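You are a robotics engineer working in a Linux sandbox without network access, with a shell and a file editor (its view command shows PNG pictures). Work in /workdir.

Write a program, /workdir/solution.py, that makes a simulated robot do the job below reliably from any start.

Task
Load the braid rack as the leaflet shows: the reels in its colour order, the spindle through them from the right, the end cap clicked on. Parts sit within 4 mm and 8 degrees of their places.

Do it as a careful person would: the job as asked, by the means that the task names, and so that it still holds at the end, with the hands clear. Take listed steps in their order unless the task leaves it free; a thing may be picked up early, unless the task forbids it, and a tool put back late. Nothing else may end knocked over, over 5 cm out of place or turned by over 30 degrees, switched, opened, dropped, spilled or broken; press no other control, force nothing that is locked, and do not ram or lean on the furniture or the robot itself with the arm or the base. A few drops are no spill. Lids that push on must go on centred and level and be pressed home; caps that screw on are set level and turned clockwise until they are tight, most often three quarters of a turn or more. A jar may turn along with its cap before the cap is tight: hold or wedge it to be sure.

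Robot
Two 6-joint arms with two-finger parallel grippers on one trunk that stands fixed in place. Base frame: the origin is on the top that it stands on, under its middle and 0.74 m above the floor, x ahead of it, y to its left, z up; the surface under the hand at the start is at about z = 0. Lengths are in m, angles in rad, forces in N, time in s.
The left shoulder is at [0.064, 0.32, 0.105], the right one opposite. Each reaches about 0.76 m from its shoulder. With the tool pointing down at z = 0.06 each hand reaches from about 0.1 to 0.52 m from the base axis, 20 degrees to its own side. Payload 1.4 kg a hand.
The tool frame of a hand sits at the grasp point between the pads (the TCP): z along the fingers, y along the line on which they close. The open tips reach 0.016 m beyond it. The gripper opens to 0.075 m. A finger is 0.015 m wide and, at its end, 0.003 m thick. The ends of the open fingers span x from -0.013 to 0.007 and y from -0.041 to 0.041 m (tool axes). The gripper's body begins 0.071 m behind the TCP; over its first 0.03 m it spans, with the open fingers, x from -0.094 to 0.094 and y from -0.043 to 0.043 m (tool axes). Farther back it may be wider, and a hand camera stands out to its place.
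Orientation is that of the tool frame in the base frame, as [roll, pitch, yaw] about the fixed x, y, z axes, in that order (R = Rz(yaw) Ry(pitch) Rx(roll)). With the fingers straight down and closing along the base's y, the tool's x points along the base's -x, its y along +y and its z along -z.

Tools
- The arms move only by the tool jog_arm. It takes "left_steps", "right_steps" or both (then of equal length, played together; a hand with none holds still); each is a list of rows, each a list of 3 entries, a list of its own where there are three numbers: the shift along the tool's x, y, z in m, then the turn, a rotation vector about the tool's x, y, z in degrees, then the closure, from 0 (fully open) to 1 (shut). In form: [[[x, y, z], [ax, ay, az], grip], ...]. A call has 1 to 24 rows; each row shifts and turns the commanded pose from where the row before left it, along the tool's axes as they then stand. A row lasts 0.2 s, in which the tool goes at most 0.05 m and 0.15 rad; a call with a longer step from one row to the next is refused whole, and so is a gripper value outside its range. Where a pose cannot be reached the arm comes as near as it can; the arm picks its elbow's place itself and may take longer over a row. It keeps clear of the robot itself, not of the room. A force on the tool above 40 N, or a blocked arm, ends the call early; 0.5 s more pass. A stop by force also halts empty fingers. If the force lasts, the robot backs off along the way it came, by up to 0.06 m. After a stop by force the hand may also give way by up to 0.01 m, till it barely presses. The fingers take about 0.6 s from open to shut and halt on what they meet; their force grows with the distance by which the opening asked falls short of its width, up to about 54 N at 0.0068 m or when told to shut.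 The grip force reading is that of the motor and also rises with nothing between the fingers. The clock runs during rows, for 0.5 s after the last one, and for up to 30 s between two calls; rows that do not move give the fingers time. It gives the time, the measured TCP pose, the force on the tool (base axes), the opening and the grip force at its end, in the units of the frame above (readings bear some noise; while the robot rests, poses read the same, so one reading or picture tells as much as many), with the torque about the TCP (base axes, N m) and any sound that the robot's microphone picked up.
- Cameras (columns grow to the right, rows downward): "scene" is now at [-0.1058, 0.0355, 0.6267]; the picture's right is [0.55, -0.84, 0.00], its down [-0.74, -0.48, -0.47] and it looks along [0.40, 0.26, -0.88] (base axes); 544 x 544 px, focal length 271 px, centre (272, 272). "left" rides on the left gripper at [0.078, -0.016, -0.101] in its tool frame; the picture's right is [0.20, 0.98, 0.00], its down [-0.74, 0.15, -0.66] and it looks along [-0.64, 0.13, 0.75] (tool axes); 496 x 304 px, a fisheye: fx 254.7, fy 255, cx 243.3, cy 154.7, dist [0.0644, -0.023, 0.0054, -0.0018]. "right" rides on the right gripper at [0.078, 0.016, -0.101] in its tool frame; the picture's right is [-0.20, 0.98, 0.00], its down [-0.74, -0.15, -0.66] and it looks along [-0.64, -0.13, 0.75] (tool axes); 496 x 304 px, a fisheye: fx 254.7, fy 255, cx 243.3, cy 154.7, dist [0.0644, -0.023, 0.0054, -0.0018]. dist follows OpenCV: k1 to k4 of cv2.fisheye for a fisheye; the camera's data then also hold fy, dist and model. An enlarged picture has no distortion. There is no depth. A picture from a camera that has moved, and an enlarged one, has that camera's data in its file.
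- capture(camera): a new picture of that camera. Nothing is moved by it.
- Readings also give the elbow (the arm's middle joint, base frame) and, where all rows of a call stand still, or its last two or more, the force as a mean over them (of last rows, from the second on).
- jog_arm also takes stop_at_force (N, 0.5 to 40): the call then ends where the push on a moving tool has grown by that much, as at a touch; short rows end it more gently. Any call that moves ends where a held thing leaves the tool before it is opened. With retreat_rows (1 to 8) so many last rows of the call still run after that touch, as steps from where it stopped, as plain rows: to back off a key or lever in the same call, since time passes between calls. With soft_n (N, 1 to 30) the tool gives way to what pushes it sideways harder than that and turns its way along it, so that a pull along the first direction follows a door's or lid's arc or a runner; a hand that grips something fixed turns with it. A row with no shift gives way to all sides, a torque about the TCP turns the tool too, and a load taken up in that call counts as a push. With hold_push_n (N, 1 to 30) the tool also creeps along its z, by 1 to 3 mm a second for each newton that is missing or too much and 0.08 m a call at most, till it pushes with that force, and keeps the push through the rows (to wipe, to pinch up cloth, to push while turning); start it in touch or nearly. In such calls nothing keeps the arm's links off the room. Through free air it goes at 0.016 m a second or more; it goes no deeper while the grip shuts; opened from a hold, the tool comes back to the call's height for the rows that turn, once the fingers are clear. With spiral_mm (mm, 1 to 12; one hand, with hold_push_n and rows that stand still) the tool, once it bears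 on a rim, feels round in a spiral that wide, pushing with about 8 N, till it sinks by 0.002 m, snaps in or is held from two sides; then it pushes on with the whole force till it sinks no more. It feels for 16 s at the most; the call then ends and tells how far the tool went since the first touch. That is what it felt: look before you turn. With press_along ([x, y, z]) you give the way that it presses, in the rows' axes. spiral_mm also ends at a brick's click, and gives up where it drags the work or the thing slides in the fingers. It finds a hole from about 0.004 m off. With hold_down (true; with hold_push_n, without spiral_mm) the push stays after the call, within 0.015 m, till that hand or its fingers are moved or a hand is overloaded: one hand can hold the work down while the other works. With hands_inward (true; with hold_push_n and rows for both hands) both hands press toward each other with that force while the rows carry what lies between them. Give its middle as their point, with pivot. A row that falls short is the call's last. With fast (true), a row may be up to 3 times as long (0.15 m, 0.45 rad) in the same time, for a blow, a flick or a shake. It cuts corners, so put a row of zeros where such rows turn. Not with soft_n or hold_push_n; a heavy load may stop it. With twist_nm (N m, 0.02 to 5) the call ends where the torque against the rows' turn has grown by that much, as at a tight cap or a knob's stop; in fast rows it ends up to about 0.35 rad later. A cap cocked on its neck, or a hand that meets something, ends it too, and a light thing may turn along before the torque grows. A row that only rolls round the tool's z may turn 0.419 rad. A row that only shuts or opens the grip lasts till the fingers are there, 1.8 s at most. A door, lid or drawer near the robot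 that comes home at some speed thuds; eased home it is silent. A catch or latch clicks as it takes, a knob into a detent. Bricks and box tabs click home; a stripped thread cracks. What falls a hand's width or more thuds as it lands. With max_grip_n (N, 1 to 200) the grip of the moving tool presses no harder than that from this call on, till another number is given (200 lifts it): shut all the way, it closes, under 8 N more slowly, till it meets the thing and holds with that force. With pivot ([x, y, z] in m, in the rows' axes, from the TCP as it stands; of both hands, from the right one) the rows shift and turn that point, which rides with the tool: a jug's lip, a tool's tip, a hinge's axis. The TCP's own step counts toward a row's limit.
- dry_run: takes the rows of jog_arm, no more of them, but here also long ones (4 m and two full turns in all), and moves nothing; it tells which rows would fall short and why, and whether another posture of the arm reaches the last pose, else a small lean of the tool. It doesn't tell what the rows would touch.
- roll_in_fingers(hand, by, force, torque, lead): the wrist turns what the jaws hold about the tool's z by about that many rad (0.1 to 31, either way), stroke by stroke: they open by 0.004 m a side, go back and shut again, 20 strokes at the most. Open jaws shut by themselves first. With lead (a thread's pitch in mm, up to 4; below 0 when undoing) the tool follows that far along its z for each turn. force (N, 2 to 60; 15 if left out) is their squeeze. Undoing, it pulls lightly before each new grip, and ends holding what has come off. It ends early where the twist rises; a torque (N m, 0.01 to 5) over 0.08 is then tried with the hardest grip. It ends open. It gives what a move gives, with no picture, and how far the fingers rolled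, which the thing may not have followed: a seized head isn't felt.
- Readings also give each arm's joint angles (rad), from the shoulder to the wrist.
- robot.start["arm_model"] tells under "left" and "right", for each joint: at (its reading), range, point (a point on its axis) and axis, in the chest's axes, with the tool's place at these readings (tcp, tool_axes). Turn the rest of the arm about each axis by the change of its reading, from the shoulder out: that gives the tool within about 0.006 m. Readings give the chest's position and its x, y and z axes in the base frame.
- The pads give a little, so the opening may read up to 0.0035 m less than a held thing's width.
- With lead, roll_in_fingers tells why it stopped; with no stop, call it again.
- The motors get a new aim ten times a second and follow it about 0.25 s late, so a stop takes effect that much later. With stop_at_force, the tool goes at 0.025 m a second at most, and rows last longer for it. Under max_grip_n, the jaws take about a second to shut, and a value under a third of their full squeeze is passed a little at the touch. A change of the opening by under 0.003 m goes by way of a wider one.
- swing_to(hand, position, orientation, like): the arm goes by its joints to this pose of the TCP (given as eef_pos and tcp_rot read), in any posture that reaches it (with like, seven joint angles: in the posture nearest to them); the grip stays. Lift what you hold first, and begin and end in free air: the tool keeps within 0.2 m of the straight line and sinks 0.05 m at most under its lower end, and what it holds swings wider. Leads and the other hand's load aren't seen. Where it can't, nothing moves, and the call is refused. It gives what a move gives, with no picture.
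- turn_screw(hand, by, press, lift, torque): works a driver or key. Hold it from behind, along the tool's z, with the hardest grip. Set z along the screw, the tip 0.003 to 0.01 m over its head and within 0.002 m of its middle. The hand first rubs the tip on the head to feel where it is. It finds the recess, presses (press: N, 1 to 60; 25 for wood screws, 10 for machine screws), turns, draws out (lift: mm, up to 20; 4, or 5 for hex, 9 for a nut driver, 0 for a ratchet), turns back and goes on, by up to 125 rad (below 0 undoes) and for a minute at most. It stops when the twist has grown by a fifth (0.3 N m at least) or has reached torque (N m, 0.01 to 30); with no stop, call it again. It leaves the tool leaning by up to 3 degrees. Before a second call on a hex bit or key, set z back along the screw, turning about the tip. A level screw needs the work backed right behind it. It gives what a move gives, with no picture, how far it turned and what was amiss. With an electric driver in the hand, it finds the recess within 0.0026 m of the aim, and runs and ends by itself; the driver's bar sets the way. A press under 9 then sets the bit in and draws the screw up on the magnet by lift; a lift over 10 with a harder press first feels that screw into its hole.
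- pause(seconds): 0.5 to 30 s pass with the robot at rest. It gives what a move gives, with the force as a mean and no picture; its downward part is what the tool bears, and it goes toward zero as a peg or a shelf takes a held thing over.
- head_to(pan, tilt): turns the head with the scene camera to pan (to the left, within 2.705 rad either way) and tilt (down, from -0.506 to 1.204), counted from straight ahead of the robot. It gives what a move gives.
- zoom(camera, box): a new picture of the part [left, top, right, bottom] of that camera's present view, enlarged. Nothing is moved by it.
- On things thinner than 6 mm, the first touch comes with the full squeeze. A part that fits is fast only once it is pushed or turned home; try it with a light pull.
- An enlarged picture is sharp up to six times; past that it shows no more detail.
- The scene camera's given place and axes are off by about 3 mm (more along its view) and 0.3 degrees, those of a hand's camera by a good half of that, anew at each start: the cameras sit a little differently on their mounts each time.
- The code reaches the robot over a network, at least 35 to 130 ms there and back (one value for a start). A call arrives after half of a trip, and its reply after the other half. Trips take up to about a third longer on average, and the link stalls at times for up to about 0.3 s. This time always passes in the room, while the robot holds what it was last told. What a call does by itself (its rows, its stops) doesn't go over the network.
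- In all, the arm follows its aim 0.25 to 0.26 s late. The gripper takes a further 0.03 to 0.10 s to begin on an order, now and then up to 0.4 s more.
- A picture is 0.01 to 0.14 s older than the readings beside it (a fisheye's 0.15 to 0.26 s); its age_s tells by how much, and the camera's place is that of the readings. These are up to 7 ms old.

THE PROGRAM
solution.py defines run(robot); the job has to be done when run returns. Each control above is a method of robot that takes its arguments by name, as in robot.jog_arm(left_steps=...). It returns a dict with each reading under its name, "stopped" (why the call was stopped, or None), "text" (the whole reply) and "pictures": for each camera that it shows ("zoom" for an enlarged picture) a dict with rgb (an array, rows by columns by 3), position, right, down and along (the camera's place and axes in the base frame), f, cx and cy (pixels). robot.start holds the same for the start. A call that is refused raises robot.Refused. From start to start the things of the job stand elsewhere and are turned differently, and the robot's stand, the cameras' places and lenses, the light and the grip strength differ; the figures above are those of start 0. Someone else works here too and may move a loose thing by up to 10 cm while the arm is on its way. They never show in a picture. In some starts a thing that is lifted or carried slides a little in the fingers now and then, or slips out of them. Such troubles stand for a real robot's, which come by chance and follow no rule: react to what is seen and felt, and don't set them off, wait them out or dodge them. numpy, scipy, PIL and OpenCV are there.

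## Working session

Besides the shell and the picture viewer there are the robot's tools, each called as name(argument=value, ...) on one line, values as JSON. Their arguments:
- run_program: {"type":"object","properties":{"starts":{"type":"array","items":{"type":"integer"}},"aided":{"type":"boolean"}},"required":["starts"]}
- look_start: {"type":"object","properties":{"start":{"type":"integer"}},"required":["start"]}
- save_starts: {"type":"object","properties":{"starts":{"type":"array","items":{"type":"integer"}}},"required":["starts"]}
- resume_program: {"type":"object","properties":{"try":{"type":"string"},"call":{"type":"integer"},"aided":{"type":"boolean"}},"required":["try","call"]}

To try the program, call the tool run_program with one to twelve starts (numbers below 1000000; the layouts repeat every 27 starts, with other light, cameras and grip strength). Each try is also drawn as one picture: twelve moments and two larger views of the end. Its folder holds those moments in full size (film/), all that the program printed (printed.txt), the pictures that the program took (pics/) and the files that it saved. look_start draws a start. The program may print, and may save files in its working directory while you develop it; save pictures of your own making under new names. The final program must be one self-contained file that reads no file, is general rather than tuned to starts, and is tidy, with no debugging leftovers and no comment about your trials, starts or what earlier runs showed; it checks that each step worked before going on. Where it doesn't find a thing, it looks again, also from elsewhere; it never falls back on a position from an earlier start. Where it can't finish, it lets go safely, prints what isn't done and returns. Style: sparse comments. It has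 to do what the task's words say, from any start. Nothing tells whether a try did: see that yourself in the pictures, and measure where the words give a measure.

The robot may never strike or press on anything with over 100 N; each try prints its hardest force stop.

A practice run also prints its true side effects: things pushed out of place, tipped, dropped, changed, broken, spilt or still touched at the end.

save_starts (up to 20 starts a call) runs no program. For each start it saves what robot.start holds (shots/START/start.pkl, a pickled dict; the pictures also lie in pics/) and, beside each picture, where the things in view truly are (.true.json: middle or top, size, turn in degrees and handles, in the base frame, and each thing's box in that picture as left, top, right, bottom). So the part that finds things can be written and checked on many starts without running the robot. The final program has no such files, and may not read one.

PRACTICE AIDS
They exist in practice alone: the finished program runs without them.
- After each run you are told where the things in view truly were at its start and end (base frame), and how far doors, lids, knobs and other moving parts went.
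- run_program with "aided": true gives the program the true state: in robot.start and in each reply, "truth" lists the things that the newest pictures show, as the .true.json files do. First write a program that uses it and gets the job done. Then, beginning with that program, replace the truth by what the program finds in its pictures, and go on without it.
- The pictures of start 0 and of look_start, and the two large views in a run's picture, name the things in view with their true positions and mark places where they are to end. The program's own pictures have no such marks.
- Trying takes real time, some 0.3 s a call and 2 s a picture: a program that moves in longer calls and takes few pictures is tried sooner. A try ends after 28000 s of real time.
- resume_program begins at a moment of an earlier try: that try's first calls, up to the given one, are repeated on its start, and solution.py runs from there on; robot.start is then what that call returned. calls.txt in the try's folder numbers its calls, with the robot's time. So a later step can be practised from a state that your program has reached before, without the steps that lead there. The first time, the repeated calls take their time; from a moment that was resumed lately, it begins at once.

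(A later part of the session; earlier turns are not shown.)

```bash
cd /workdir; cat dev/p1_geom.py
```

```text
"""Loads the braid rack: reels in the leaflet's order, spindle from the right, end cap from the left."""
import collections
import contextlib
import itertools
import re

import cv2
import numpy as np
from scipy import ndimage
from scipy.linalg import block_diag
from scipy.optimize import lsq_linear
from scipy.spatial import ConvexHull
from scipy.spatial.transform import Rotation

MM = 0.001
DEG = np.pi / 180
EX, EY, EZ = np.eye(3)


# ---------------------------------------------------------------- frames

def unit(v):
    return v / (np.linalg.norm(v, axis=-1, keepdims=True) + 1e-12)


def rot(v):
    return cv2.Rodrigues(np.asarray(v, float))[0]


def rotvec(R):
    return Rotation.from_matrix(R).as_rotvec()


def frame(p=(0, 0, 0), R=None):
    T = np.eye(4)
    T[:3, 3] = p
    if R is not None:
        T[:3, :3] = R
    return T


def inv(T):
    return frame(-T[:3, :3].T @ T[:3, 3], T[:3, :3].T)


def apply(T, P):
    return np.asarray(P) @ T[:3, :3].T + T[:3, 3]


def shifted(T, d):
    return frame(T[:3, 3] + d, T[:3, :3])


def nudged(T, x):
    """T moved by a shift and a rotation vector given in its own axes."""
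    return T @ frame(x[:3], rot(x[3:]))


def offset(A, B):
    D = inv(A) @ B
    return np.r_[D[:3, 3], rotvec(D[:3, :3])]


def axis_frame(p, axis, up=EZ):
    """Frame with y along the axis and z as near to up as can be."""
    y = unit(np.asarray(axis, float))
    x = np.cross(y, up)
    x = unit(x if np.linalg.norm(x) > 0.05 else np.cross(y, EY))
    return frame(p, np.c_[x, y, np.cross(x, y)])


def raised(T, height):
    return shifted(T, EZ * height)


def along(T, distance):
    return shifted(T, T[:3, 1] * distance)


def between(a, b):
    return np.arccos(np.clip(a @ b, -1, 1))


def spread(shift_mm, turn_deg):
    """Covariance of a pose, in its own axes."""
    return np.diag(np.square(np.r_[np.ones(3) * shift_mm * MM, np.ones(3) * turn_deg * DEG]))


# ---------------------------------------------------------------- shapes

class Shape:
    """Edges to look for and convex solids that hide them; lengths are given in mm."""

    def __init__(self):
        self.creases = np.zeros((0, 13))
        self.barrels = []
        self.solids = []

    def solid(self, corners):
        planes = ConvexHull(np.asarray(corners, float) * MM).equations
        self.solids.append(np.unique(planes.round(6), axis=0))

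    def crease(self, P, tangent, n1, n2, radius=0.0):
        parts = [np.broadcast_to(a, P.shape) for a in (P * MM, tangent, n1, n2)]
        self.creases = np.r_[self.creases, np.c_[(*parts, np.full(len(P), radius * MM))]]

    def line(self, a, b, n1, n2, radius=0.0, count=None):
        a, b = np.array(a, float), np.array(b, float)
        n = count or max(1, round(np.linalg.norm(b - a) / 4))
        s = (np.arange(n)[:, None] + 0.5) / n
        self.crease(a + s * (b - a), unit(b - a), unit(np.array(n1, float)), unit(np.array(n2, float)), radius)

    def box(self, xs, ys, zs, radius=0.0, upright=True):
        """A box that stands on something: its top and upright edges."""
        self.solid(list(itertools.product(xs, ys, zs)))
        x0, x1, y0, y1 = min(xs) + radius, max(xs) - radius, min(ys) + radius, max(ys) - radius
        top = zs[1] - radius
        for x, n in ((x0, -EX), (x1, EX)):
            self.line((x, y0, top), (x, y1, top), n, EZ, radius)
        for y, n in ((y0, -EY), (y1, EY)):
            self.line((x0, y, top), (x1, y, top), n, EZ, radius)
            for x, m in ((x0, -EX), (x1, EX)) if upright else ():
                self.line((x, y, zs[0] + 2), (x, y, top), n, m, radius)

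    def ring(self, y, r, n1, n2, count=32, centre=(0, 0, 0)):
        """A circle about y; n1 and n2 are the (radial, axial) normals of the faces that meet in it."""
        a = (np.arange(count) + 0.5) * 2 * np.pi / count
        out = np.c_[np.cos(a), 0 * a, np.sin(a)]
        self.crease(out * r + EY * y + centre, np.cross(out, EY),
                    unit(out * n1[0] + EY * n1[1]), unit(out * n2[0] + EY * n2[1]))

    def barrel(self, ys, rs, count=0):
        """A cylinder or cone about y, with so many points on each of its two outlines."""
        a = np.arange(16) * np.pi / 8
        self.solid([(r * np.cos(t), y, r * np.sin(t)) for y, r in zip(ys, rs) for t in a])
        if count:
            s = (np.arange(count) + 0.5) / count
            self.barrels.append((np.interp(s, (0, 1), ys) * MM, np.interp(s, (0, 1), rs) * MM,
                                 (rs[1] - rs[0]) / (ys[1] - ys[0])))

    def edges(self, eye):
        """Points and tangents of the edges that face an eye, and which of them face it at all."""
        P, tangent, n1, n2, radius = np.split(self.creases, (3, 6, 9, 12), axis=1)
        sight = unit(eye - P)
        f1, f2 = (n1 * sight).sum(1), (n2 * sight).sum(1)
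        side = unit(np.cross(tangent, sight))
        side *= np.sign((side * (n1 + n2)).sum(1))[:, None]
        P = P + radius * np.where((f1 * f2 < 0)[:, None], side, unit(n1 + n2))
        points, tangents, facing = [P], [tangent], [np.maximum(f1, f2) > 0.03]
        far = np.hypot(eye[0], eye[2]) + 1e-9
        for y, r, slope in self.barrels:
            c = (r + slope * (eye[1] - y)) / far
            for sign in (-1, 1):
                a = np.arctan2(eye[2], eye[0]) + sign * np.arccos(np.clip(c, -1, 1))
                out = np.c_[np.cos(a), 0 * a, np.sin(a)]
                points.append(out * r[:, None] + EY * y[:, None])
                tangents.append(unit(EY + slope * out))
                facing.append(np.abs(c) < 0.98)
        return np.vstack(points), np.vstack(tangents), np.hstack(facing)

    def hides(self, eye, P, margin=-0.3 * MM):
        """Which points lie behind the solids, these being grown by the margin."""
        hidden = np.zeros(len(P), bool)
        for planes in self.solids:
            a = planes[:, :3] @ eye + planes[:, 3] - margin
            b = (P - eye) @ planes[:, :3].T
            t = -a / np.where(np.abs(b) < 1e-12, 1e-12, b)
            enter = np.where(b < 0, t, 0).max(1).clip(0)
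            leave = np.where(b >= 0, t, 1).min(1).clip(None, 1)
            hidden |= enter < leave
        return hidden

    def distance(self, P, most=15 * MM):
        P = P[((P > self.creases[:, :3].min(0) - most) & (P < self.creases[:, :3].max(0) + most)).all(1)]
        return min((P @ planes[:, :3].T + planes[:, 3]).max(1).min(initial=most) for planes in self.solids)

    def heights(self, T):
        return apply(T, self.creases[:, :3])[:, 2]

    def corners(self):
        """The corners of a box round the shape."""
        P = self.creases[:, :3]
        return np.array(list(itertools.product(*zip(P.min(0), P.max(0)))))


# Parts have their axis along y; the rack's origin is under its middle, the others' at their middles.
RACK_HALF, RACK_INSIDE, POCKET_PITCH = 90 * MM, 76 * MM, 31 * MM
HOLE_HEIGHT, SEAT_HEIGHT = 46.6 * MM, 45.2 * MM
REEL_RADIUS, REEL_HALF = 26.5 * MM, 13 * MM
SPINDLE_HALF, KNOB_LENGTH, CAP_HALF = 109 * MM, 24 * MM, 12 * MM
SPINDLE_HOME, CAP_HOME = SPINDLE_HALF - KNOB_LENGTH - RACK_HALF, 103 * MM


def rack_shape():
    s = Shape()
    s.box((-45.3, 45.3), (-90, 90), (0, 15), 0.8)
    s.box((-42.6, -37.5), (-76, 76), (15, 24), 0.5, upright=False)
    for k in (-1, 1):
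        s.box((-26, 26), (k * 76, k * 90), (15, 68), 0.8)
        for y, n in ((90, k), (76, -k)):
            s.ring(k * y, 4.5, (0, n), (0, n), 16, (0, 0, HOLE_HEIGHT / MM))
        s.box((k * 16, k * 24), (-76, 76), (15, 24), upright=False)
        s.box((k * 45.8, k * 56.1), (-20, 20), (0, 6.7), 0.8, upright=False)
        s.box((-20, 20), (k * 90.6, k * 101.1), (0, 6.7), 0.8, upright=False)
    for y in np.arange(-1.5, 2) * POCKET_PITCH / MM:
        s.solid([(x, y + d, z) for x in (-24, 24) for d, z in ((-1.5, 15), (1.5, 15), (-1.5, 31), (1.5, 31), (0, 35))])
        s.line((-24, y, 35.1), (24, y, 35.1), (0, 1, 1), (0, -1, 1))
    return s


def reel_shape():
    s = Shape()
    for k in (-1, 1):
        s.ring(k * 12.9, 26.5, (1, 0), (0, k), 48)
        s.ring(k * 11.45, 26.5, (1, 0), (0, -k), 48)
        s.ring(k * 12.9, 7, (0, k), (0, k), 16)
        s.barrel((k * 11.45, k * 12.9), (26.5, 26.5))
    s.barrel((-11.45, 11.45), (24.9, 24.9), 6)
    return s


def cap_shape():
    s = Shape()
    s.barrel((-12, -11), (11, 12))
    s.barrel((-11, 9), (12, 12), 10)
    s.barrel((9, 12), (12, 9), 2)
    s.ring(-12, 5.2, (0, -1), (0, -1), 12)
    s.ring(-12, 11, (0, -1), (1, -1))
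    s.ring(-11, 12, (1, 0), (1, -1))
    s.ring(9, 12, (1, 0), (1, 1))
    s.ring(12, 9, (0, 1), (1, 1))
    return s


def spindle_shape():
    s = Shape()
    s.barrel((-109, -106), (8, 12), 2)
    s.barrel((-106, -86.7), (12, 12), 8)
    s.barrel((-86.7, -85.2), (12, 10.6))
    s.barrel((-85.2, 106.5), (3.95, 3.95), 40)
    s.barrel((106.5, 109), (3.95, 2.4), 2)
    s.ring(-109, 8, (0, -1), (3, -4), 12)
    s.ring(-106, 12, (1, 0), (3, -4), 36)
    s.ring(-86.7, 12, (1, 0), (1, 1), 36)
    s.ring(106.5, 3.95, (1, 0), (5, 3), 28)
    s.ring(109, 2.4, (0, 1), (5, 3), 8)
    return s


def blocks(*boxes):
    s = Shape()
    for box in boxes:
        s.box(*box)
    return s


def hand_shape(gap):
    """The fingers and the gripper's body, in the tool frame."""
    s = Shape()
    for k in (-1, 1):
        def at(x, thick, z):
            return x, k * (gap / MM / 2 + thick), z
        out = k * EY
        s.line(at(-8, 0, 14), at(-42.5, 1.3, -28), -out, (-1, 0, 1), count=14)
        s.line(at(-4.4, 0, 16), at(5.2, 0, 16), -out, EZ, count=3)
        s.line(at(6.7, 0.5, 16), at(6.7, 2.5, 16), EZ, EX, count=2)
        s.line(at(6.7, 3.1, 14), at(7, 7.5, -11.3), out, EX, count=10)
        s.line(at(7, 7.5, -11.3), at(7.3, 23.4, -50), out, EX, count=12)
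        knee = [at(6.7, 1, -11.3), at(6.7, 7.2, -11.3), at(-28, 1.2, -11.3), at(-28, 3, -11.3)]
        s.solid(knee + [at(x, t, 15.7) for x in (-5.9, 6.4) for t in (0.3, 2.5)])
        s.solid(knee + [at(x, t, -64) for x in (-70, 7) for t in (2, 24)] + [at(7, 23, -50)])
    s.solid(list(itertools.product((-94, 12), (-48, 48), (-140, -63))))
    return s


RACK, REEL, CAP, SPINDLE = rack_shape(), reel_shape(), cap_shape(), spindle_shape()

# What the parts are laid out on, in their frames.
RAILS = blocks(*(((16 * k, 24 * k), (-28, 28), (-29, -21)) for k in (-1, 1)))
CAP_REST = blocks(((-16, 16), (-10, 10), (-21, -8)))
SPINDLE_RESTS = blocks(*(((-16, 16), (50 * k, 60 * k), (-25, 3)) for k in (-1, 1)))
```

```bash
cd /workdir; cat dev/p3_arm.py; cat dev/p4_find.py
```

```text
# ---------------------------------------------------------------- arms

PAD = np.array([-2.5, 0, 9]) * MM
OPEN, BLOCKED = 75.2 * MM, 8.0


class Trouble(Exception):
    """A step that did not work."""


class Arm:
    """An arm whose poses are true ones: what its readings are off by is learnt from its camera."""

    # Errors of the joints' zeros, of their play, of the camera's mount, of the arm's foot and of the held part.
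    OFFSET, PLAY, MOUNT, FOOT, HOLD = (slice(k, k + 6) for k in range(0, 30, 6))
    PLAY_SIZE = 0.22 * DEG
    BACKLASH = np.array([0.05, 0, 0, 0.1, 0.2, 0.28]) * DEG
    STIFFNESS = np.array([250, 250, 250, 17.5, 15, 10])
    MARGIN = np.array([0.05, 0.05, 0.3, 0.06, 0.05, 0.05])

    def __init__(self, robot, side):
        self.robot, self.side, start = robot, side, robot.start
        model = start['arm_model'][side]
        chest = frame(start['chest position'], np.transpose(start['chest axes']))
        self.real = np.linalg.norm(model['axis'], axis=1) > 0.5
        self.at, self.limits = np.array(model['at'])[self.real], np.array(model['range'])[self.real].T
        self.pivots = apply(chest, model['point'])[self.real]
        self.axes = unit(model['axis'] @ chest[:3, :3].T)[self.real]
        self.home = chest @ frame(model['tcp'], Rotation.from_matrix(np.transpose(model['tool_axes'])).as_matrix())
        self.errors = np.zeros(30)
        self.doubt = block_diag(np.eye(6) * (2 * DEG) ** 2, np.eye(6) * self.PLAY_SIZE ** 2,
                                spread(1.8, 0.2), spread(6, 0.6), spread(0, 0))
        self.q, self.slack, self.grip, self.hold = self.at, np.zeros(6), 0.0, np.eye(4)
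        self.clicked = False
        self.take(start)
        self.command = self.read
        self.lens = start['pictures'][side]
        self.mount = inv(self.read) @ View(self.lens).pose

    def take(self, reply):
        q = np.array(reply[self.side + '_joint angles'])[self.real]
        travel = np.abs(q - self.q)
        kept = np.ones(30)
        kept[self.PLAY] = np.exp(-travel / 0.05)
        fresh = (1 - kept ** 2) * self.PLAY_SIZE ** 2
        fresh[self.OFFSET] = (0.4 * DEG) ** 2 * travel.max()
        self.errors, self.doubt = self.errors * kept, self.doubt * np.outer(kept, kept) + np.diag(fresh)
        self.slack = np.clip(self.slack - (q - self.q), -self.BACKLASH, self.BACKLASH)
        self.q, self.reply = q, reply
        self.read = frame(reply[self.side + '_eef_pos'],
                          Rotation.from_euler('xyz', reply[self.side + '_tcp_rot']).as_matrix())
        self.rounding = inv(self.forward(q)[0]) @ self.read
        self.gap, self.force = reply[self.side + '_finger_gap'], np.array(reply[self.side + '_wrist_force'])
        for sound in re.findall('snap|click|pop', ' '.join(re.findall('heard.*', reply.get('text', '')))):
            self.clicked = sound != 'pop'

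    def forward(self, q):
        """The tool's pose at these joint angles, and its Jacobian."""
        T, lines = np.eye(4), []
        for pivot, axis, angle in zip(self.pivots, self.axes, q - self.at):
            lines.append((apply(T, pivot), T[:3, :3] @ axis))
            R = rot(axis * angle)
            T = T @ frame(pivot - R @ pivot, R)
        T = T @ self.home
        pivots, axes = np.swapaxes(lines, 0, 1)
        return T, np.c_[np.cross(axes, T[:3, 3] - pivots), axes].T

    def true_pose(self, q, errors=None):
        errors = self.errors if errors is None else errors
        q = q + errors[self.OFFSET] + errors[self.PLAY] + self.slack
        return nudged(np.eye(4), errors[self.FOOT]) @ self.forward(q)[0]

    def reach(self, pose, q, low, high):
        """From q on, the joint angles within bounds that come nearest to a pose, its place counting most.

        Also tells how far they stay from the bounds (below 0: how far the pose is out of reach)."""
        q, weight = np.clip(q, low, high), np.repeat([1, 0.01], 3)
        for _ in range(30):
            T, J = self.forward(q)
            miss = np.r_[pose[:3, 3] - T[:3, 3], rotvec(pose[:3, :3] @ T[:3, :3].T)]
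            step = lsq_linear(np.r_[J * weight[:, None], 3e-4 * np.eye(6)], np.r_[miss * weight, np.zeros(6)],
                              (low - q, high - q), 'bvls').x
            if np.abs(step).max() < 3e-5:
                break
            q = q + step * min(1, 0.4 / np.abs(step).max())
        return q, min((q - low).min(), (high - q).min()) - 20 * np.linalg.norm(miss[:3]) - np.linalg.norm(miss[3:])

    def solve(self, goal):
        """The joint readings for a true pose, and their leeway."""
        goal = inv(nudged(np.eye(4), self.errors[self.FOOT])) @ goal
        bearing = [np.arctan2(*(T[1::-1, 3] - self.pivots[0, 1::-1])) for T in (goal, self.home)]
        q = np.r_[self.at[0] + (bearing[0] - bearing[1]) * self.axes[0, 2], self.at[1:5], 0]
        error = self.errors[self.OFFSET] + self.errors[self.PLAY] + self.slack
        q, leeway = self.reach(goal, q, self.limits[0] + self.MARGIN + error, self.limits[1] - self.MARGIN + error)
        return q - error, leeway

    def tool_by(self, errors):
        return self.true_pose(self.q, errors) @ self.rounding

    def camera_by(self, errors):
        return self.tool_by(errors) @ nudged(self.mount, errors[self.MOUNT])

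    def part_by(self, errors):
        return self.tool_by(errors) @ nudged(self.hold, errors[self.HOLD])

    tool = property(lambda self: self.tool_by(self.errors))
    camera = property(lambda self: self.camera_by(self.errors))
    part = property(lambda self: self.part_by(self.errors))
    holds = property(lambda self: self.grip == 1 and self.gap > 15 * MM)

    def carry(self, pose, doubt):
        """Takes it that the hand holds a round part at about this pose; the doubt is that at the pads."""
        self.hold = inv(self.tool) @ axis_frame(pose[:3, 3], pose[:3, 1], -self.tool[:3, 2])
        lever = np.eye(6)
        lever[:3, 3:] = np.cross(np.eye(3), apply(inv(self.hold), PAD))
        self.errors[self.HOLD] = self.doubt[self.HOLD] = self.doubt[:, self.HOLD] = 0
        self.doubt[self.HOLD, self.HOLD] = lever @ doubt @ lever.T

    def tool_for(self, pose):
        """The tool's pose that brings the held part to this one."""
        return pose @ inv(self.hold @ nudged(np.eye(4), self.errors[self.HOLD] * (1, 1, 1, 1, 0, 1)))

    def rows(self, aims, pace):
        """Rows that take the commanded pose through the aims, given as the readings would give them."""
        rows, q = [], self.q
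        for aim in aims:
            q, leeway = self.reach(aim, q, self.limits[0] + self.MARGIN / 2, self.limits[1] - self.MARGIN / 2)
            aim = aim if leeway > 0 else self.forward(q)[0]
            x = offset(self.command, aim)
            n = int(max(np.linalg.norm(x[:3]) / pace, np.linalg.norm(x[3:]) / min(5 * pace, 0.14))) + 1
            rows += [[(rot(-x[3:] * k / n) @ x[:3] / n).tolist(), (x[3:] / n / DEG).tolist(), self.grip]
                     for k in range(n)]
            self.command = aim
        return rows

    def play(self, aims, pace=0.035, **options):
        rows = self.rows(aims + aims[-1:], pace)
        for k in range(0, len(rows), 24):
            follow(self.robot.jog_arm(**{self.side + '_steps': rows[k:k + 24]}, **options), self)

    def halt(self):
        """Makes the pose at which the arm stands the commanded one."""
        self.command, read = self.read, self.reply
        with contextlib.suppress(self.robot.Refused):
            self.take(self.robot.swing_to(hand=self.side, position=read[self.side + '_eef_pos'],
                                          orientation=read[self.side + '_tcp_rot'],
                                          like=read[self.side + '_joint angles']))

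    def aim(self, goal):
        return self.forward(self.solve(goal)[0])[0]

    def move(self, goal, pace=0.02, **options):
        self.play([self.aim(goal)], pace, **options)

    def route(self, goal, stride):
        """Aims that lead to a far pose by the joints, its height changing evenly."""
        q, z = self.solve(goal)[0], self.tool[2, 3]
        n, aims = int(np.abs(q - self.q).max() / stride) + 1, []
        for s in np.arange(1, n + 1) / n:
            T = self.true_pose(self.q + s * (q - self.q))
            T[2, 3] = z + s * (goal[2, 3] - z)
            aims.append(self.aim(T))
        return aims

    def travel(self, goal):
        self.play(self.route(goal, 0.12), 0.045)

    def gets_to(self, over, goal):
        """Whether the robot itself is out of the way, to one pose and down from there to another."""
        aims = [self.command, *self.route(over, 0.4), self.aim(goal)]
        rows = [[x[:3].tolist(), (x[3:] / DEG).tolist(), self.grip] for x in map(offset, aims, aims[1:])]
        return 'would meet' not in self.robot.dry_run(**{self.side + '_steps': rows})['text']

    def settle(self, goal, within, point):
        """Works against the joints' friction till a point that rides on the tool is where the goal has it."""
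        q, leeway = self.solve(goal)
        goal = goal if leeway > 0 else self.true_pose(q)
        for _ in range(5):
            x, miss = offset(self.tool, goal), apply(goal, point) - apply(self.tool, point)
            there = np.linalg.norm(miss) < within and np.linalg.norm(x[3:]) < 0.6 * DEG
            if there or -unit(miss) @ self.force > BLOCKED:
                return
            self.play([nudged(self.command, 0.75 * x)])

    def nudge(self, shift, point):
        """Shifts a point on the tool by the three big joints alone; the wrist, which has most play, stays put."""
        T, J = self.forward(self.q)
        lever = T[:3, :3] @ point
        step = J[:, :3] @ np.linalg.solve(J[:3, :3] + np.cross(J[3:, :3].T, lever).T, shift)
        self.play([frame(self.command[:3, 3] + step[:3], rot(step[3:]) @ self.command[:3, :3])])

    def per_newton(self, way, point):
        """The commanded pose, as a function of the force with which the tool is to push at a point from here."""
        q, command, (T, J) = self.q, self.command, self.forward(self.q)
        give = J.T @ np.r_[way, np.cross(point - self.tool[:3, 3], way)] / self.STIFFNESS
        return lambda force: self.forward(q + force * give)[0] @ inv(T) @ command

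    def lag(self, way):
        return way @ (self.command[:3, 3] - self.read[:3, 3])

    def set_grip(self, gap, **options):
        self.grip = float(np.clip(1 - gap / OPEN, 0, 1))
        self.play([self.command], **options)

    def pixel(self, X):
        C = apply(inv(self.camera), X)
        across = np.linalg.norm(C[..., :2], axis=-1, keepdims=True) + 1e-9
        angle = np.arctan2(across, C[..., 2:]).clip(0, 1.4)
        angle *= np.polyval(np.r_[self.lens['dist'][::-1], 1], angle ** 2)
        return C[..., :2] * angle / across * self.lens['f'] + (self.lens['cx'], self.lens['cy'])

    def look(self, points, border=6):
        """An enlarged picture that holds the points, as far as the camera's view does."""
        view = zoom(self.robot, self.side, self.pixel(points), border, self.lens['rgb'].shape)
        view.pose = self.camera
        return view

    def observe(self, view, shape, place, least=0.5, blur=spread(0.25, 0.15)):
        """Kalman step: a thing whose pose is place(errors) is sought in a view, and the errors are corrected."""
        own, pose, now = view.source == self.side, place(self.errors), self.camera

        def seeming(errors):
            return now @ inv(self.camera_by(errors)) @ place(errors) if own else place(errors)
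        H = np.transpose([offset(pose, seeming(self.errors + d)) / 1e-5 for d in np.eye(30) * 1e-5])
        doubt = H @ self.doubt @ H.T + blur
        rough = np.sqrt(np.trace(doubt[3:, 3:])) > 2 * DEG
        fit = search(shape, view, [pose], doubt, *((60, 10, 10) if rough else (8, 3, 3)))
        if fit.share < least or fit.support < 15:
            return False
        gain = self.doubt @ H.T
        self.errors = self.errors + gain @ np.linalg.solve(doubt, offset(pose, fit.pose))
        self.doubt = self.doubt - gain @ fit.info @ np.linalg.inv(np.eye(6) + doubt @ fit.info) @ gain.T
        self.doubt = (self.doubt + self.doubt.T) / 2
        return True


def follow(reply, *arms):
    """Takes the readings after a move of these arms, which must have come to its end."""
    for arm in arms:
        arm.take(reply)
    if reply['stopped'] or re.search('short|out of reach', reply['text']):
        for arm in arms:
            arm.halt()
        raise Trouble('a move ended early: %s' % (reply['stopped'] or 'out of reach'))


def zoom(robot, camera, uv, border, shape):
    """The enlarged square of a camera's view that holds the pixels."""
    size = np.array(shape[1::-1])
    low, high = uv.min(0).clip(0, size), uv.max(0).clip(0, size)
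    half = np.clip((high - low).max() / 2 + border, size.max() / 12, size.min() / 2)
    middle = np.clip((low + high) / 2, half, size - half)
    box = np.r_[middle - half, middle + half].round().astype(int).tolist()
    return View(robot.zoom(camera=camera, box=box)['pictures']['zoom'], camera)


# ---------------------------------------------------------------- finding things by colour

COLOURS = ('red', 'yellow', 'green', 'blue', 'pink')

# Log of red to green, of blue to green and of brightness, each against the work board's wood: middle and width.
TINTS = {
    'red': ((0.85, 0.34, -0.8), (0.2, 0.15, 0.5)),
    'yellow': ((0.12, -0.62, -0.5), (0.13, 0.22, 0.5)),
    'green': ((-0.72, -0.15, -0.9), (0.25, 0.17, 0.5)),
    'blue': ((-0.62, 0.68, -0.9), (0.25, 0.2, 0.5)),
    'pink': ((0.36, 0.34, -0.3), (0.14, 0.12, 0.4)),
    'rack': ((0.22, -0.02, -0.75), (0.11, 0.13, 0.4)),
    'cap': ((-0.27, 0.29, -1.55), (0.2, 0.12, 0.45)),
    'spindle': ((-0.12, 0.22, -0.1), (0.1, 0.11, 0.45)),
    'paper': ((-0.1, 0.22, 0.3), (0.08, 0.09, 0.2)),
}
CELL = 2 * MM
TABLE = np.stack(np.meshgrid(np.arange(0, 0.56, CELL), np.arange(-0.4, 0.85, CELL), 0.0, indexing='ij'), -1)[:, :, 0]


def tints(rgb):
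    L = np.log(np.asarray(rgb, np.float32) + 15)
    return np.stack([L[..., 0] - L[..., 1], L[..., 2] - L[..., 1], L.mean(-1)], -1)


def board_tint(tint):
    """The tint of the bright, warm surface among these: the work board."""
    warm = tint[(tint[:, 0] > -0.03) & (np.abs(tint[:, 0] - tint[:, 1] - 0.53) < 0.31)]
    return np.median(warm[warm[:, 2] > np.median(warm[:, 2]) - 0.1], 0) if len(warm) else np.array([0.1, -0.25, 5])


def likeness(tint, name):
    middle, width = TINTS[name]
    return np.exp(-0.5 * np.square(np.square((tint - middle) / width).sum(-1)) / 4).astype(np.float32)


def peaks(score, apart, count, least):
    found = np.argwhere((score == ndimage.maximum_filter(score, apart)) & (score > least))
    return sorted(map(tuple, found), key=lambda p: -score[p])[:count]


def spots(like, width, length, count=3):
    """Places and headings at which a map of the table holds a patch of this size, the best first."""
    r = int(0.6 * length / CELL) + 8
    x, y = np.mgrid[-r:r + 1, -r:r + 1] * CELL
    yaws, scores = np.arange(-90, 90, 4 if length > 2 * width - CELL else 180) * DEG, []
    for yaw in yaws:
        out = np.maximum(np.abs(x * np.cos(yaw) + y * np.sin(yaw)) - width / 2,
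                         np.abs(y * np.cos(yaw) - x * np.sin(yaw)) - length / 2)
        inside, round_it = out <= 0, (out > 0.2 * width) & (out < 0.2 * width + 10 * MM)
        scores.append(cv2.filter2D(like, -1, inside / inside.sum() - 1.4 * round_it / round_it.sum()))
    best = np.argmax(scores, 0)
    return [(TABLE[p], yaws[best[p]]) for p in peaks(cv2.GaussianBlur(np.max(scores, 0), (0, 0), 1), r, count, 0.15)]


def printed_places(tint):
    """Pixels round which there is much print on paper."""
    paper = cv2.morphologyEx(likeness(tint, 'paper'), cv2.MORPH_CLOSE, np.ones((21, 21)))
    ink = cv2.morphologyEx(tint[..., 2], cv2.MORPH_BLACKHAT, np.ones((21, 21))).clip(0, 0.6)
    return [np.array(p[::-1]) for p in peaks(cv2.GaussianBlur(paper * ink, (0, 0), 20), 60, 3, 0.01)]


def colour_rows(tint):
    """The orders, from left to right, of all rows of five touching reels that are drawn on paper."""
    paper = likeness(tint, 'paper') > 0.3
    drawn = ndimage.binary_fill_holes(paper) & ~paper
    like = np.array([cv2.GaussianBlur(likeness(tint, c) * drawn, (0, 0), 2.5) for c in COLOURS])
    ends = sorted((p[::-1] for m in like for p in peaks(m, 15, 8, 0.25)))
    rows = []
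    for a, b in itertools.combinations(np.array(ends), 2):
        u, v = np.linspace(a, b, 21).round().astype(int).T
        bands = like[:, v[::5], u[::5]]
        order = bands.argmax(0)
        if len(set(order)) == 5 and bands.max(0).min() > 0.4 and drawn[v, u].mean() > 0.9:
            rows.append([COLOURS[k] for k in order])
    return rows
```

```bash
cd /workdir; cat dev/p2_vision.py; cat dev/p9_debug.py dev/x11.py dev/x15.py dev/sg.sh
```

```text
# ---------------------------------------------------------------- fitting shapes to pictures

class View:
    """A picture without distortion, its camera's pose and the things that stand in the way."""

    def __init__(self, picture, source='scene'):
        self.picture, self.source = picture, source
        self.f, self.centre = picture['f'], np.array([picture['cx'], picture['cy']]) - 0.5
        axes = np.c_[picture['right'], picture['down'], picture['along']]
        self.pose = frame(picture['position'], Rotation.from_matrix(axes).as_matrix())
        self.rgb = np.asarray(picture['rgb'])
        self.size = len(self.rgb)
        self.smooth = cv2.GaussianBlur(self.rgb.astype(np.float32), (0, 0), 0.7)
        self.screens = []
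        self._maps = None

    def shrunk(self, factor):
        size = round(self.size * min(factor, 1))
        picture = dict(self.picture, rgb=cv2.resize(self.rgb, (size, size), interpolation=cv2.INTER_AREA))
        view = View(dict(picture, **{k: picture[k] * size / self.size for k in ('f', 'cx', 'cy')}), self.source)
        view.pose, view.screens = self.pose, self.screens
        return view

    def pixel(self, X):
        C = apply(inv(self.pose), X)
        return self.centre + self.f * C[..., :2] / np.maximum(C[..., 2:], 1e-3)

    def ray(self, uv):
        d = (np.asarray(uv, float) - self.centre) / self.f
        return unit(np.concatenate([d, np.ones_like(d[..., :1])], -1) @ self.pose[:3, :3].T)

    def outline(self, shape, T, border=4):
        """The shape's edge points that show: their places in its frame, their pixels and their normals."""
        eye = apply(inv(T), self.pose[:3, 3])
        P, tangent, seen = shape.edges(eye)
        X = apply(T, P)
        uv = self.pixel(X)
        run = self.pixel(apply(T, P + tangent * 1e-4)) - uv
        depth = (X - self.pose[:3, 3]) @ self.pose[:3, 2]
        seen &= (uv.min(1) > border) & (uv.max(1) < self.size - 1 - border) & (depth > 0.02)
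        seen &= np.linalg.norm(run, axis=1) * depth > 0.15e-4 * self.f
        k = np.flatnonzero(seen)
        k = k[~shape.hides(eye, P[k])]
        for other, pose, margin in self.screens:
            back = inv(pose)
            k = k[~other.hides(apply(back, self.pose[:3, 3]), apply(back, X[k]), margin)]
        return P[k], uv[k], unit(run[k]) @ [[0, 1], [-1, 0]]

    def nearest_edges(self, uv, normal, reach):
        """For each point, the distance along its normal to the likeliest edge, and that edge's strength."""
        steps = np.arange(-int(reach) - 3, int(reach) + 4)
        line = uv[:, None] + steps[:, None] * normal[:, None]
        side = (normal @ [[0, 1], [-1, 0]])[:, None]
        profile = sum(sample(self.smooth, line + s * side) for s in (-3, -1.5, 0, 1.5, 3)) / 5
        level = ndimage.uniform_filter1d(profile.mean(2), 7, axis=1)[:, 1:-1]
        g = contrast(profile[:, 2:] - profile[:, :-2], level)
        left, mid, right = g[:, :-2], g[:, 1:-1], g[:, 2:]
        at = steps[2:-2] + 0.5 * (right - left) / np.maximum(2 * mid - left - right, 1e-6)
        strength = mid ** 2 / (mid ** 2 + 0.07 ** 2)
        merit = np.where((mid >= left) & (mid > right), strength * np.sqrt(mid) * np.exp(-(at / reach) ** 2), 0)
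        best = (np.arange(len(uv)), merit.argmax(1))
        found = merit[best] > 0
        return np.where(found, at[best], 0), np.where(found, strength[best], 0)

    def edge_maps(self):
        """Blurred edge strength at half size, for eight directions."""
        if self._maps is None:
            half = cv2.resize(self.smooth, None, fx=0.5, fy=0.5, interpolation=cv2.INTER_AREA)
            gx, gy = (cv2.Sobel(half, cv2.CV_32F, *d) / 4 for d in ((1, 0), (0, 1)))
            level = cv2.blur(half.mean(2), (5, 5))
            g = np.array([contrast(gx * np.cos(a) + gy * np.sin(a), level) for a in np.arange(8) * np.pi / 8])
            top = g.max(0)
            g = top ** 2 / (top ** 2 + 0.15 ** 2) * (g / (top + 1e-6)) ** 6
            self._maps = [cv2.GaussianBlur(m, (0, 0), 1.2) - 0.7 * cv2.GaussianBlur(m, (0, 0), 6) for m in g]
        return self._maps

    def best_shifts(self, uv, normal, reach, count):
        """The shifts in pixels that lay an outline best on the picture's edges, with their merit."""
        r = int(reach / 2) + 1
        maps = [np.pad(m, r + 1) for m in self.edge_maps()]
        bins = np.round(np.arctan2(normal[:, 1], normal[:, 0]) * 8 / np.pi).astype(int) % 8
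        total = np.zeros((2 * r + 1, 2 * r + 1))
        for (u, v), b in zip(np.round((uv - 0.5) / 2).astype(int) + 1, bins):
            total += maps[b][v:v + 2 * r + 1, u:u + 2 * r + 1]
        peaks = np.argwhere(total == ndimage.maximum_filter(total, 5))
        peaks = sorted(peaks, key=lambda p: -total[tuple(p)])[:count]
        return [(total[tuple(p)] / np.sqrt(len(uv) + 20), 2.0 * (p[::-1] - r)) for p in peaks]


def sample(image, uv):
    uv = uv.astype(np.float32)
    return cv2.remap(image, uv[..., 0], uv[..., 1], cv2.INTER_LINEAR, borderMode=cv2.BORDER_REPLICATE)


def contrast(step, level):
    grey = step.mean(-1, keepdims=True)
    return np.sqrt(grey[..., 0] ** 2 + 2 * np.square(step - grey).sum(-1)) / (level + 40)


class Fit:
    """A shape's pose as a picture shows it; support counts the edge points that were found where they belong."""

    def __init__(self, pose, info, support, points, surprise):
        self.pose, self.info, self.support, self.surprise = pose, info, support, surprise
        self.share = support / max(points, 1)
        self.merit = support * self.share * (1 - min(surprise / 200, 0.5))


def edge_equations(view, shape, T, reach):
    P, uv, normal = view.outline(shape, T)
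    if len(P) == 0:
        return np.zeros((0, 6)), np.zeros(0), np.zeros(0)
    gap, strength = view.nearest_edges(uv, normal, reach)
    M = inv(view.pose) @ T
    C = apply(M, P)
    g = np.c_[normal, -(normal * C[:, :2]).sum(1) / C[:, 2]] * view.f / C[:, 2:] @ M[:3, :3]
    return np.c_[g, np.cross(P, g)], gap, strength


def refine(shape, view, T, guess, doubt, reaches=(8, 6, 4, 3, 2.5, 2.5)):
    """Moves a pose from T till the shape's edges lie on the picture's; doubt is the guess's covariance."""
    trust = np.linalg.inv(doubt)
    for reach in reaches:
        J, gap, strength = edge_equations(view, shape, T, reach)
        pull, x, width = offset(T, guess), np.zeros(6), max(0.3 * reach, 0.7)
        for _ in range(4):
            w = strength / (1 + ((gap - J @ x) / width) ** 2) ** 2 / (2 * width) ** 2
            info = J.T @ (J * w[:, None])
            x = np.linalg.solve(info + trust, J.T @ (w * gap) + trust @ pull)
        T = nudged(T, x)
    support = (strength * np.exp(-0.5 * (gap - J @ x) ** 2)).sum()
    return Fit(T, info, support, len(gap), offset(guess, T) @ trust @ offset(guess, T))


def search(shape, view, guesses, doubt, samples=12, keep=4, kicks=4):
    """The best fit within the doubt of any of the guesses."""
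    rng, trials = np.random.default_rng(0), []
    eye, root = view.pose[:3, 3], np.linalg.cholesky(doubt)
    for guess in guesses:
        far = np.linalg.norm(guess[:3, 3] - eye)
        reach = min(4 + 3 * np.sqrt(np.linalg.eigvalsh(doubt[:3, :3])[-1]) * view.f / far, 0.4 * view.size)
        for k in range(samples):
            T = nudged(guess, root @ rng.normal(size=6) * (k > 0))
            T[:3, 3] = eye + unit(guess[:3, 3] - eye) * np.linalg.norm(T[:3, 3] - eye)
            _, uv, normal = view.outline(shape, T)
            for merit, shift in view.best_shifts(uv, normal, reach, 2) if len(uv) >= 12 else ():
                middle = uv.mean(0)
                trials.append((merit, shifted(T, (view.ray(middle + shift) - view.ray(middle)) * far), guess))
    trials = sorted(trials, key=lambda t: -t[0])[:keep] + [(0, guesses[0], guesses[0])]
    best, guess = max(((refine(shape, view, T, g, doubt), g) for _, T, g in trials), key=lambda f: f[0].merit)
    for _ in range(kicks):
        loose = np.linalg.cholesky(np.linalg.inv(best.info / (best.support + 1) + np.linalg.inv(doubt)))
        fit = refine(shape, view, nudged(best.pose, loose @ rng.normal(size=6)), guess, doubt, (6, 4, 3, 2.5, 2.5))
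        best = max(best, fit, key=lambda f: f.merit)
    return best


# ---------------------------------------------------------------- DEBUG (development only)
import pickle, time, traceback, inspect
from PIL import Image
np.set_printoptions(precision=1, suppress=True, linewidth=200)
_log = open('log.txt', 'w')
JOB = None
def say(*a):
    print(*a, file=_log, flush=True)
def sx(x): return np.r_[x[:3] / MM, x[3:] / DEG]
def ps(T): return f'{T[:3, 3] / MM} ax{np.degrees(np.array([np.arctan2(-T[0, 1], T[1, 1]), np.arcsin(np.clip(T[2, 1], -1, 1))]))}'
def who():
    return '<'.join(f.function for f in inspect.stack(0)[2:6] if f.function not in ('<module>', 'run', 'wrapped', '<genexpr>'))
def draw(view, items, scale=1.5, gamma=0.8):
    im = cv2.resize((255 * (view.rgb / 255.) ** gamma).astype(np.uint8), None, fx=scale, fy=scale, interpolation=cv2.INTER_CUBIC)
    for shape, T in items:
        P, uv, n = view.outline(shape, T)
        if not len(P): continue
        gap, st = view.nearest_edges(uv, n, 2.5)
        for u, m, g, s in zip(uv, n, gap, st):
            t = np.array([-m[1], m[0]]) * 1.5; a = ((u - t + .5) * scale - .5) * 16; b = ((u + t + .5) * scale - .5) * 16
            cv2.line(im, tuple(a.astype(int).tolist()), tuple(b.astype(int).tolist()), (0, 255, 255) if abs(g) < 1 and s > .3 else (255, 0, 255), 1, cv2.LINE_AA, 4)
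    return im
_search = search; _n = [0]
NAMES = {id(RACK): 'rack', id(REEL): 'reel', id(CAP): 'cap', id(SPINDLE): 'spindle'}
def search(shape, view, guesses, doubt, *a, **k):
    views = [view]; t = time.process_time(); fit = _search(shape, view, guesses, doubt, *a, **k); _n[0] += 1
    nm = NAMES.get(id(shape), 'other')
    sd = sx(np.sqrt(np.diag(np.linalg.inv(fit.info + np.linalg.inv(doubt)))))
    say(f'  fit{_n[0]:03d} {nm} call{getattr(views[0], "call", 0)} share {fit.share:.2f} sup {fit.support:.0f} chi {fit.surprise:.0f} d{sx(offset(guesses[0], fit.pose))} sd{sd} at {ps(fit.pose)} {time.process_time() - t:.1f}s {who()}')
    Image.fromarray(np.hstack([cv2.resize(draw(v, [(shape, fit.pose)]), (744, 744)) for v in views])).save(f'fit{_n[0]:03d}_{nm}.jpg', quality=85)
    pickle.dump(dict(views=[dict(call=getattr(v, 'call', 0), size=v.size, pose=v.pose, screens=[(NAMES.get(id(s), getattr(s, 'gap', None)), T, m) for s, T, m in v.screens]) for v in views], guesses=guesses, doubt=doubt, shape=nm, pose=fit.pose, a=a, k=k), open(f'fit{_n[0]:03d}.pkl', 'wb'))
    return fit
_hand_shape = hand_shape
def hand_shape(gap):
    s = _hand_shape(gap); s.gap = gap; return s
_zoom = zoom
def zoom(robot, *a, **k):
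    v = _zoom(robot, *a, **k); v.call = robot.n; return v
_shrunk = View.shrunk
def shrunk(self, k):
    v = _shrunk(self, k); v.call = getattr(self, 'call', 0); return v
View.shrunk = shrunk
class Spy:
    def __init__(s, robot): s.robot = robot; s.start = robot.start; s.n = 0; s.Refused = robot.Refused
    def __getattr__(s, name):
        def wrapped(**k):
            s.n += 1
            r = getattr(s.robot, name)(**k)
            if name == 'dry_run': 'every' in r['text'] or say('  DRY', s.n, r['text'][:120].replace('\n', ' '))
            elif name not in ('zoom', 'capture'):
                ex = [x for x in r['text'].split('\n') if not x.startswith(('left_', 'right_', 'chest', 'head', 'time_s', 'left joints', 'right joints'))]
                if ex or r.get('stopped'): say('  !!', s.n, r.get('stopped'), ex)
            if 'left_steps' in k and 'right_steps' in k: say(s.n, 'both', *[f"{a[0]} {np.array(r[a + '_eef_pos']) / MM} {np.degrees(r[a + '_tcp_rot'])} F{np.array(r[a + '_wrist_force'])}" for a in ('left', 'right')])
            if 'truth' in r and name == 'zoom':
                now = {(t['name'], tuple(t['centre']), t.get('yaw') if abs(t.get('tilt') - 90) > 3 else 0, t.get('tilt')) for t in r['truth'] if t['name'] in ('braid reel', 'steel spindle', 'end cap', 'braid rack')}
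                new = now - s.__dict__.setdefault('seen', set()); s.seen |= now
                if new: say('  truth', s.n, *sorted(new))
            return r
        return wrapped
_play = Arm.play
def play(self, aims, *a, **k):
    ok = False
    try:
        _play(self, aims, *a, **k); ok = True
    finally:
        lag = offset(self.read, self.command)
        say(f'{self.robot.n} t{self.reply["time_s"]} {self.side[0]} {who()} tcp{self.tool[:3, 3] / MM} lag{self.read[:3, :3] @ lag[:3] / MM}{self.read[:3, :3] @ lag[3:] / DEG} F{self.force} gap {self.gap / MM:.1f} gf {self.reply[self.side + "_gripper_force"]} {k or ""} {"" if ok else "STOPPED"}')
Arm.play = play
_settle = Arm.settle
def settle(self, goal, within, point):
    miss = lambda: apply(goal, point) - apply(self.tool, point)
    _settle(self, goal, within, point)
    say('   settled', bool(np.linalg.norm(miss()) < within), miss() / MM, offset(self.tool, goal)[3:] / DEG)
Arm.settle = settle
_best = best_of
def best_of(options, *r, **k):
    t = time.process_time(); b = _best(options, *r, **k)
    if b is None: say('  PLAN none', time.process_time() - t); return b
    g = b[1] if len(b) > 1 else b[0]
    say(f'  PLAN base {[c for c, o in options if o is b][0]:.1f} of {len(options)} in {time.process_time() - t:.1f}s', 'grip', apply(g, PAD) / MM, 'z', g[:3, 2] * 100, 'y', g[:3, 1] * 100, [round(float(f(*b)), 1) for f in r[:-1]]); return b
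_pick = Job.pick
def pick(self, arm, name, turn, grip):
    self.grip = grip; t = self.parts[name] @ turn @ grip; say('  PICK', name, ps(self.parts[name]), 'tool z', t[:3, 2] * 100, 'y', t[:3, 1] * 100); return _pick(self, arm, name, turn, grip)
Job.pick = pick
_check = Job.check_hold
def check_hold(self, arm, name, fresh=False):
    try: _check(self, arm, name, fresh)
    finally:
        g = inv(arm.part) @ arm.tool
        say(f'  HOLD {name} {between(g[1, :3], self.grip[1, :3]) / DEG:.1f}deg', (apply(g, PAD) - apply(self.grip, PAD)) / MM, f'cost {self.crowding(arm, name, self.goal, g):.1f} {self.strain(arm, self.goal @ g):.1f}')
Job.check_hold = check_hold
def checkpoint(job, name):
    st = dict(job={k: v for k, v in job.__dict__.items() if k not in ('robot', 'left', 'right', 'scene', 'in_hand')}, n=job.robot.n, scene=job.scene, arms={a.side: {k: v for k, v in a.__dict__.items() if k != 'robot'} for a in (job.left, job.right)})
    st['scene'] = job.scene.__dict__
    pickle.dump(st, open(f'ck_{name}.pkl', 'wb')); say('##### checkpoint', name, 'call', job.robot.n)
def restore(robot, f):
    st = pickle.load(open(f, 'rb')); job = Job.__new__(Job); job.robot = robot; job.__dict__.update(st['job']); robot.n = st['n']; job.in_hand = None
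    job.scene = View.__new__(View); job.scene.__dict__.update(st['scene'])
    for side, d in st['arms'].items():
        a = Arm.__new__(Arm); a.__dict__.update(d); a.robot = robot; setattr(job, side, a)
    return job
_attempt = Job.attempt
def attempt(self, arm, name, step):
    checkpoint(self, name); return _attempt(self, arm, name, step)
Job.attempt = attempt
def _tinit(self, *a):
    Exception.__init__(self, *a); say('TROUBLE', *a, who())
Trouble.__init__ = _tinit
_run = run
def run(robot):
    try:
        _run(Spy(robot))
    except Exception:
        say(traceback.format_exc()); print(traceback.format_exc()[-400:])
    _log.flush(); print(*[l.strip()[8:].replace('a move ended early: ','').replace('stopped in row','row').replace('dropped on purpose','DROP').split(' play<')[0][:42] for l in open('log.txt') if l.startswith(('TROUBLE', '##'))and 'TROUBLE' in l], sep=' | ')
# deliberate drops (development only)
WHICH = ['red', 'yellow', 'green', 'blue', 'pink', 'spindle', 'cap']
_st = dict(left=None, done=set(), rng=None)
_pick2 = Job.pick
def pick(self, arm, name, turn, grip):
    _pick2(self, arm, name, turn, grip)
    if _st['rng'] is None: _st['rng'] = np.random.default_rng(int(self.robot.start['pictures']['scene']['rgb'].astype(int).sum()) + SEED)
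    if name in WHICH and name not in _st['done']:
        _st['done'].add(name); _st['left'] = int(_st['rng'].choice([1, 2, 2, 2, 3, 4])); _st['arm'] = arm
Job.pick = pick
_play2 = Arm.play
def play(self, aims, *a, **k):
    if _st['left'] is not None and self is _st['arm']:
        _st['left'] -= 1
        if _st['left'] == 0:
            _st['left'] = None
            aims = aims[:int(_st['rng'].integers(1, len(aims) + 1))]
            rows = self.rows(aims, 0.03)[-24:]
            g = 1 - (self.gap + 10 * MM) / OPEN
            rows = rows[-20:] if len(rows) > 20 else rows
            for r in rows[-2:]: r[2] = g
            z = [[0, 0, 0], [0, 0, 0]]
            self.take(self.robot.jog_arm(**{self.side + '_steps': rows + [z + [g]] * 2}))
            self.take(self.robot.jog_arm(**{self.side + '_steps': [z + [1]]}))
            self.halt(); say('DROPPED at', self.tool[:3, 3] / MM)
            raise Trouble('dropped on purpose')
    return _play2(self, aims, *a, **k)
Arm.play = play
SEED = 1
#!/bin/sh
# sg.sh RUN from_line to_line [regex]: terse log with line numbers
python3 - "$@" <<'P'
import sys,re,glob
d=glob.glob('/workdir/runs/'+sys.argv[1]+'*')[0];lo,hi=int(sys.argv[2]),int(sys.argv[3]);pat=sys.argv[4] if len(sys.argv)>4 else '.';out=[]
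if pat=='s':pat='PICK|DROPPED|TROUBLE|####|!! .*reach'
for i,l in enumerate(open(d+'/log.txt')):
    if not lo<=i<=hi or not re.search(pat,l) or 'settled True' in l:continue
    if 'truth' in l[:9]:
        l=re.sub(r"\('braid reel', \(0.289, [0-9.]+, 0.041\)[^)]*\)|\('braid reel', \(0.2(59|6), [0-9.]+, 0.05[78]\)[^)]*\)|\('end cap', \(0.154, 0.45, 0.033\)[^)]*\)|\('steel spindle', \(0.154, 0.025, 0.037\)[^)]*\)|\('braid rack[^)]*\)[^)]*\)",'',l).replace('braid ','').replace("'",'')
        if '(' not in l:continue
    l=re.sub(r' sd\[[^]]*\]| gf [0-9.]+| t[0-9.]+(?= [lr] )| chi \d+|<(attempt|work|<lambda>|play|pick(?=<pick)|check_hold(?=<check))| \{.*\}|(?<=\])\[[^]]*\](?= F)','',l)
    if 'fit' in l[:6]:l=re.sub(r' [0-9.]+s [a-z_<>]*$','',l.rstrip())
    l=re.sub(r'\.(?=[ \]])','',re.sub(' +',' ',l).replace('[ ','[').replace(' ]',']')).replace('play<','').replace('a move ended early: ','')
    out.append(f'{i}:'+l.strip()[:150])
print('\n'.join(out[:60]));len(out)>60 and print('...',len(out))
P
```

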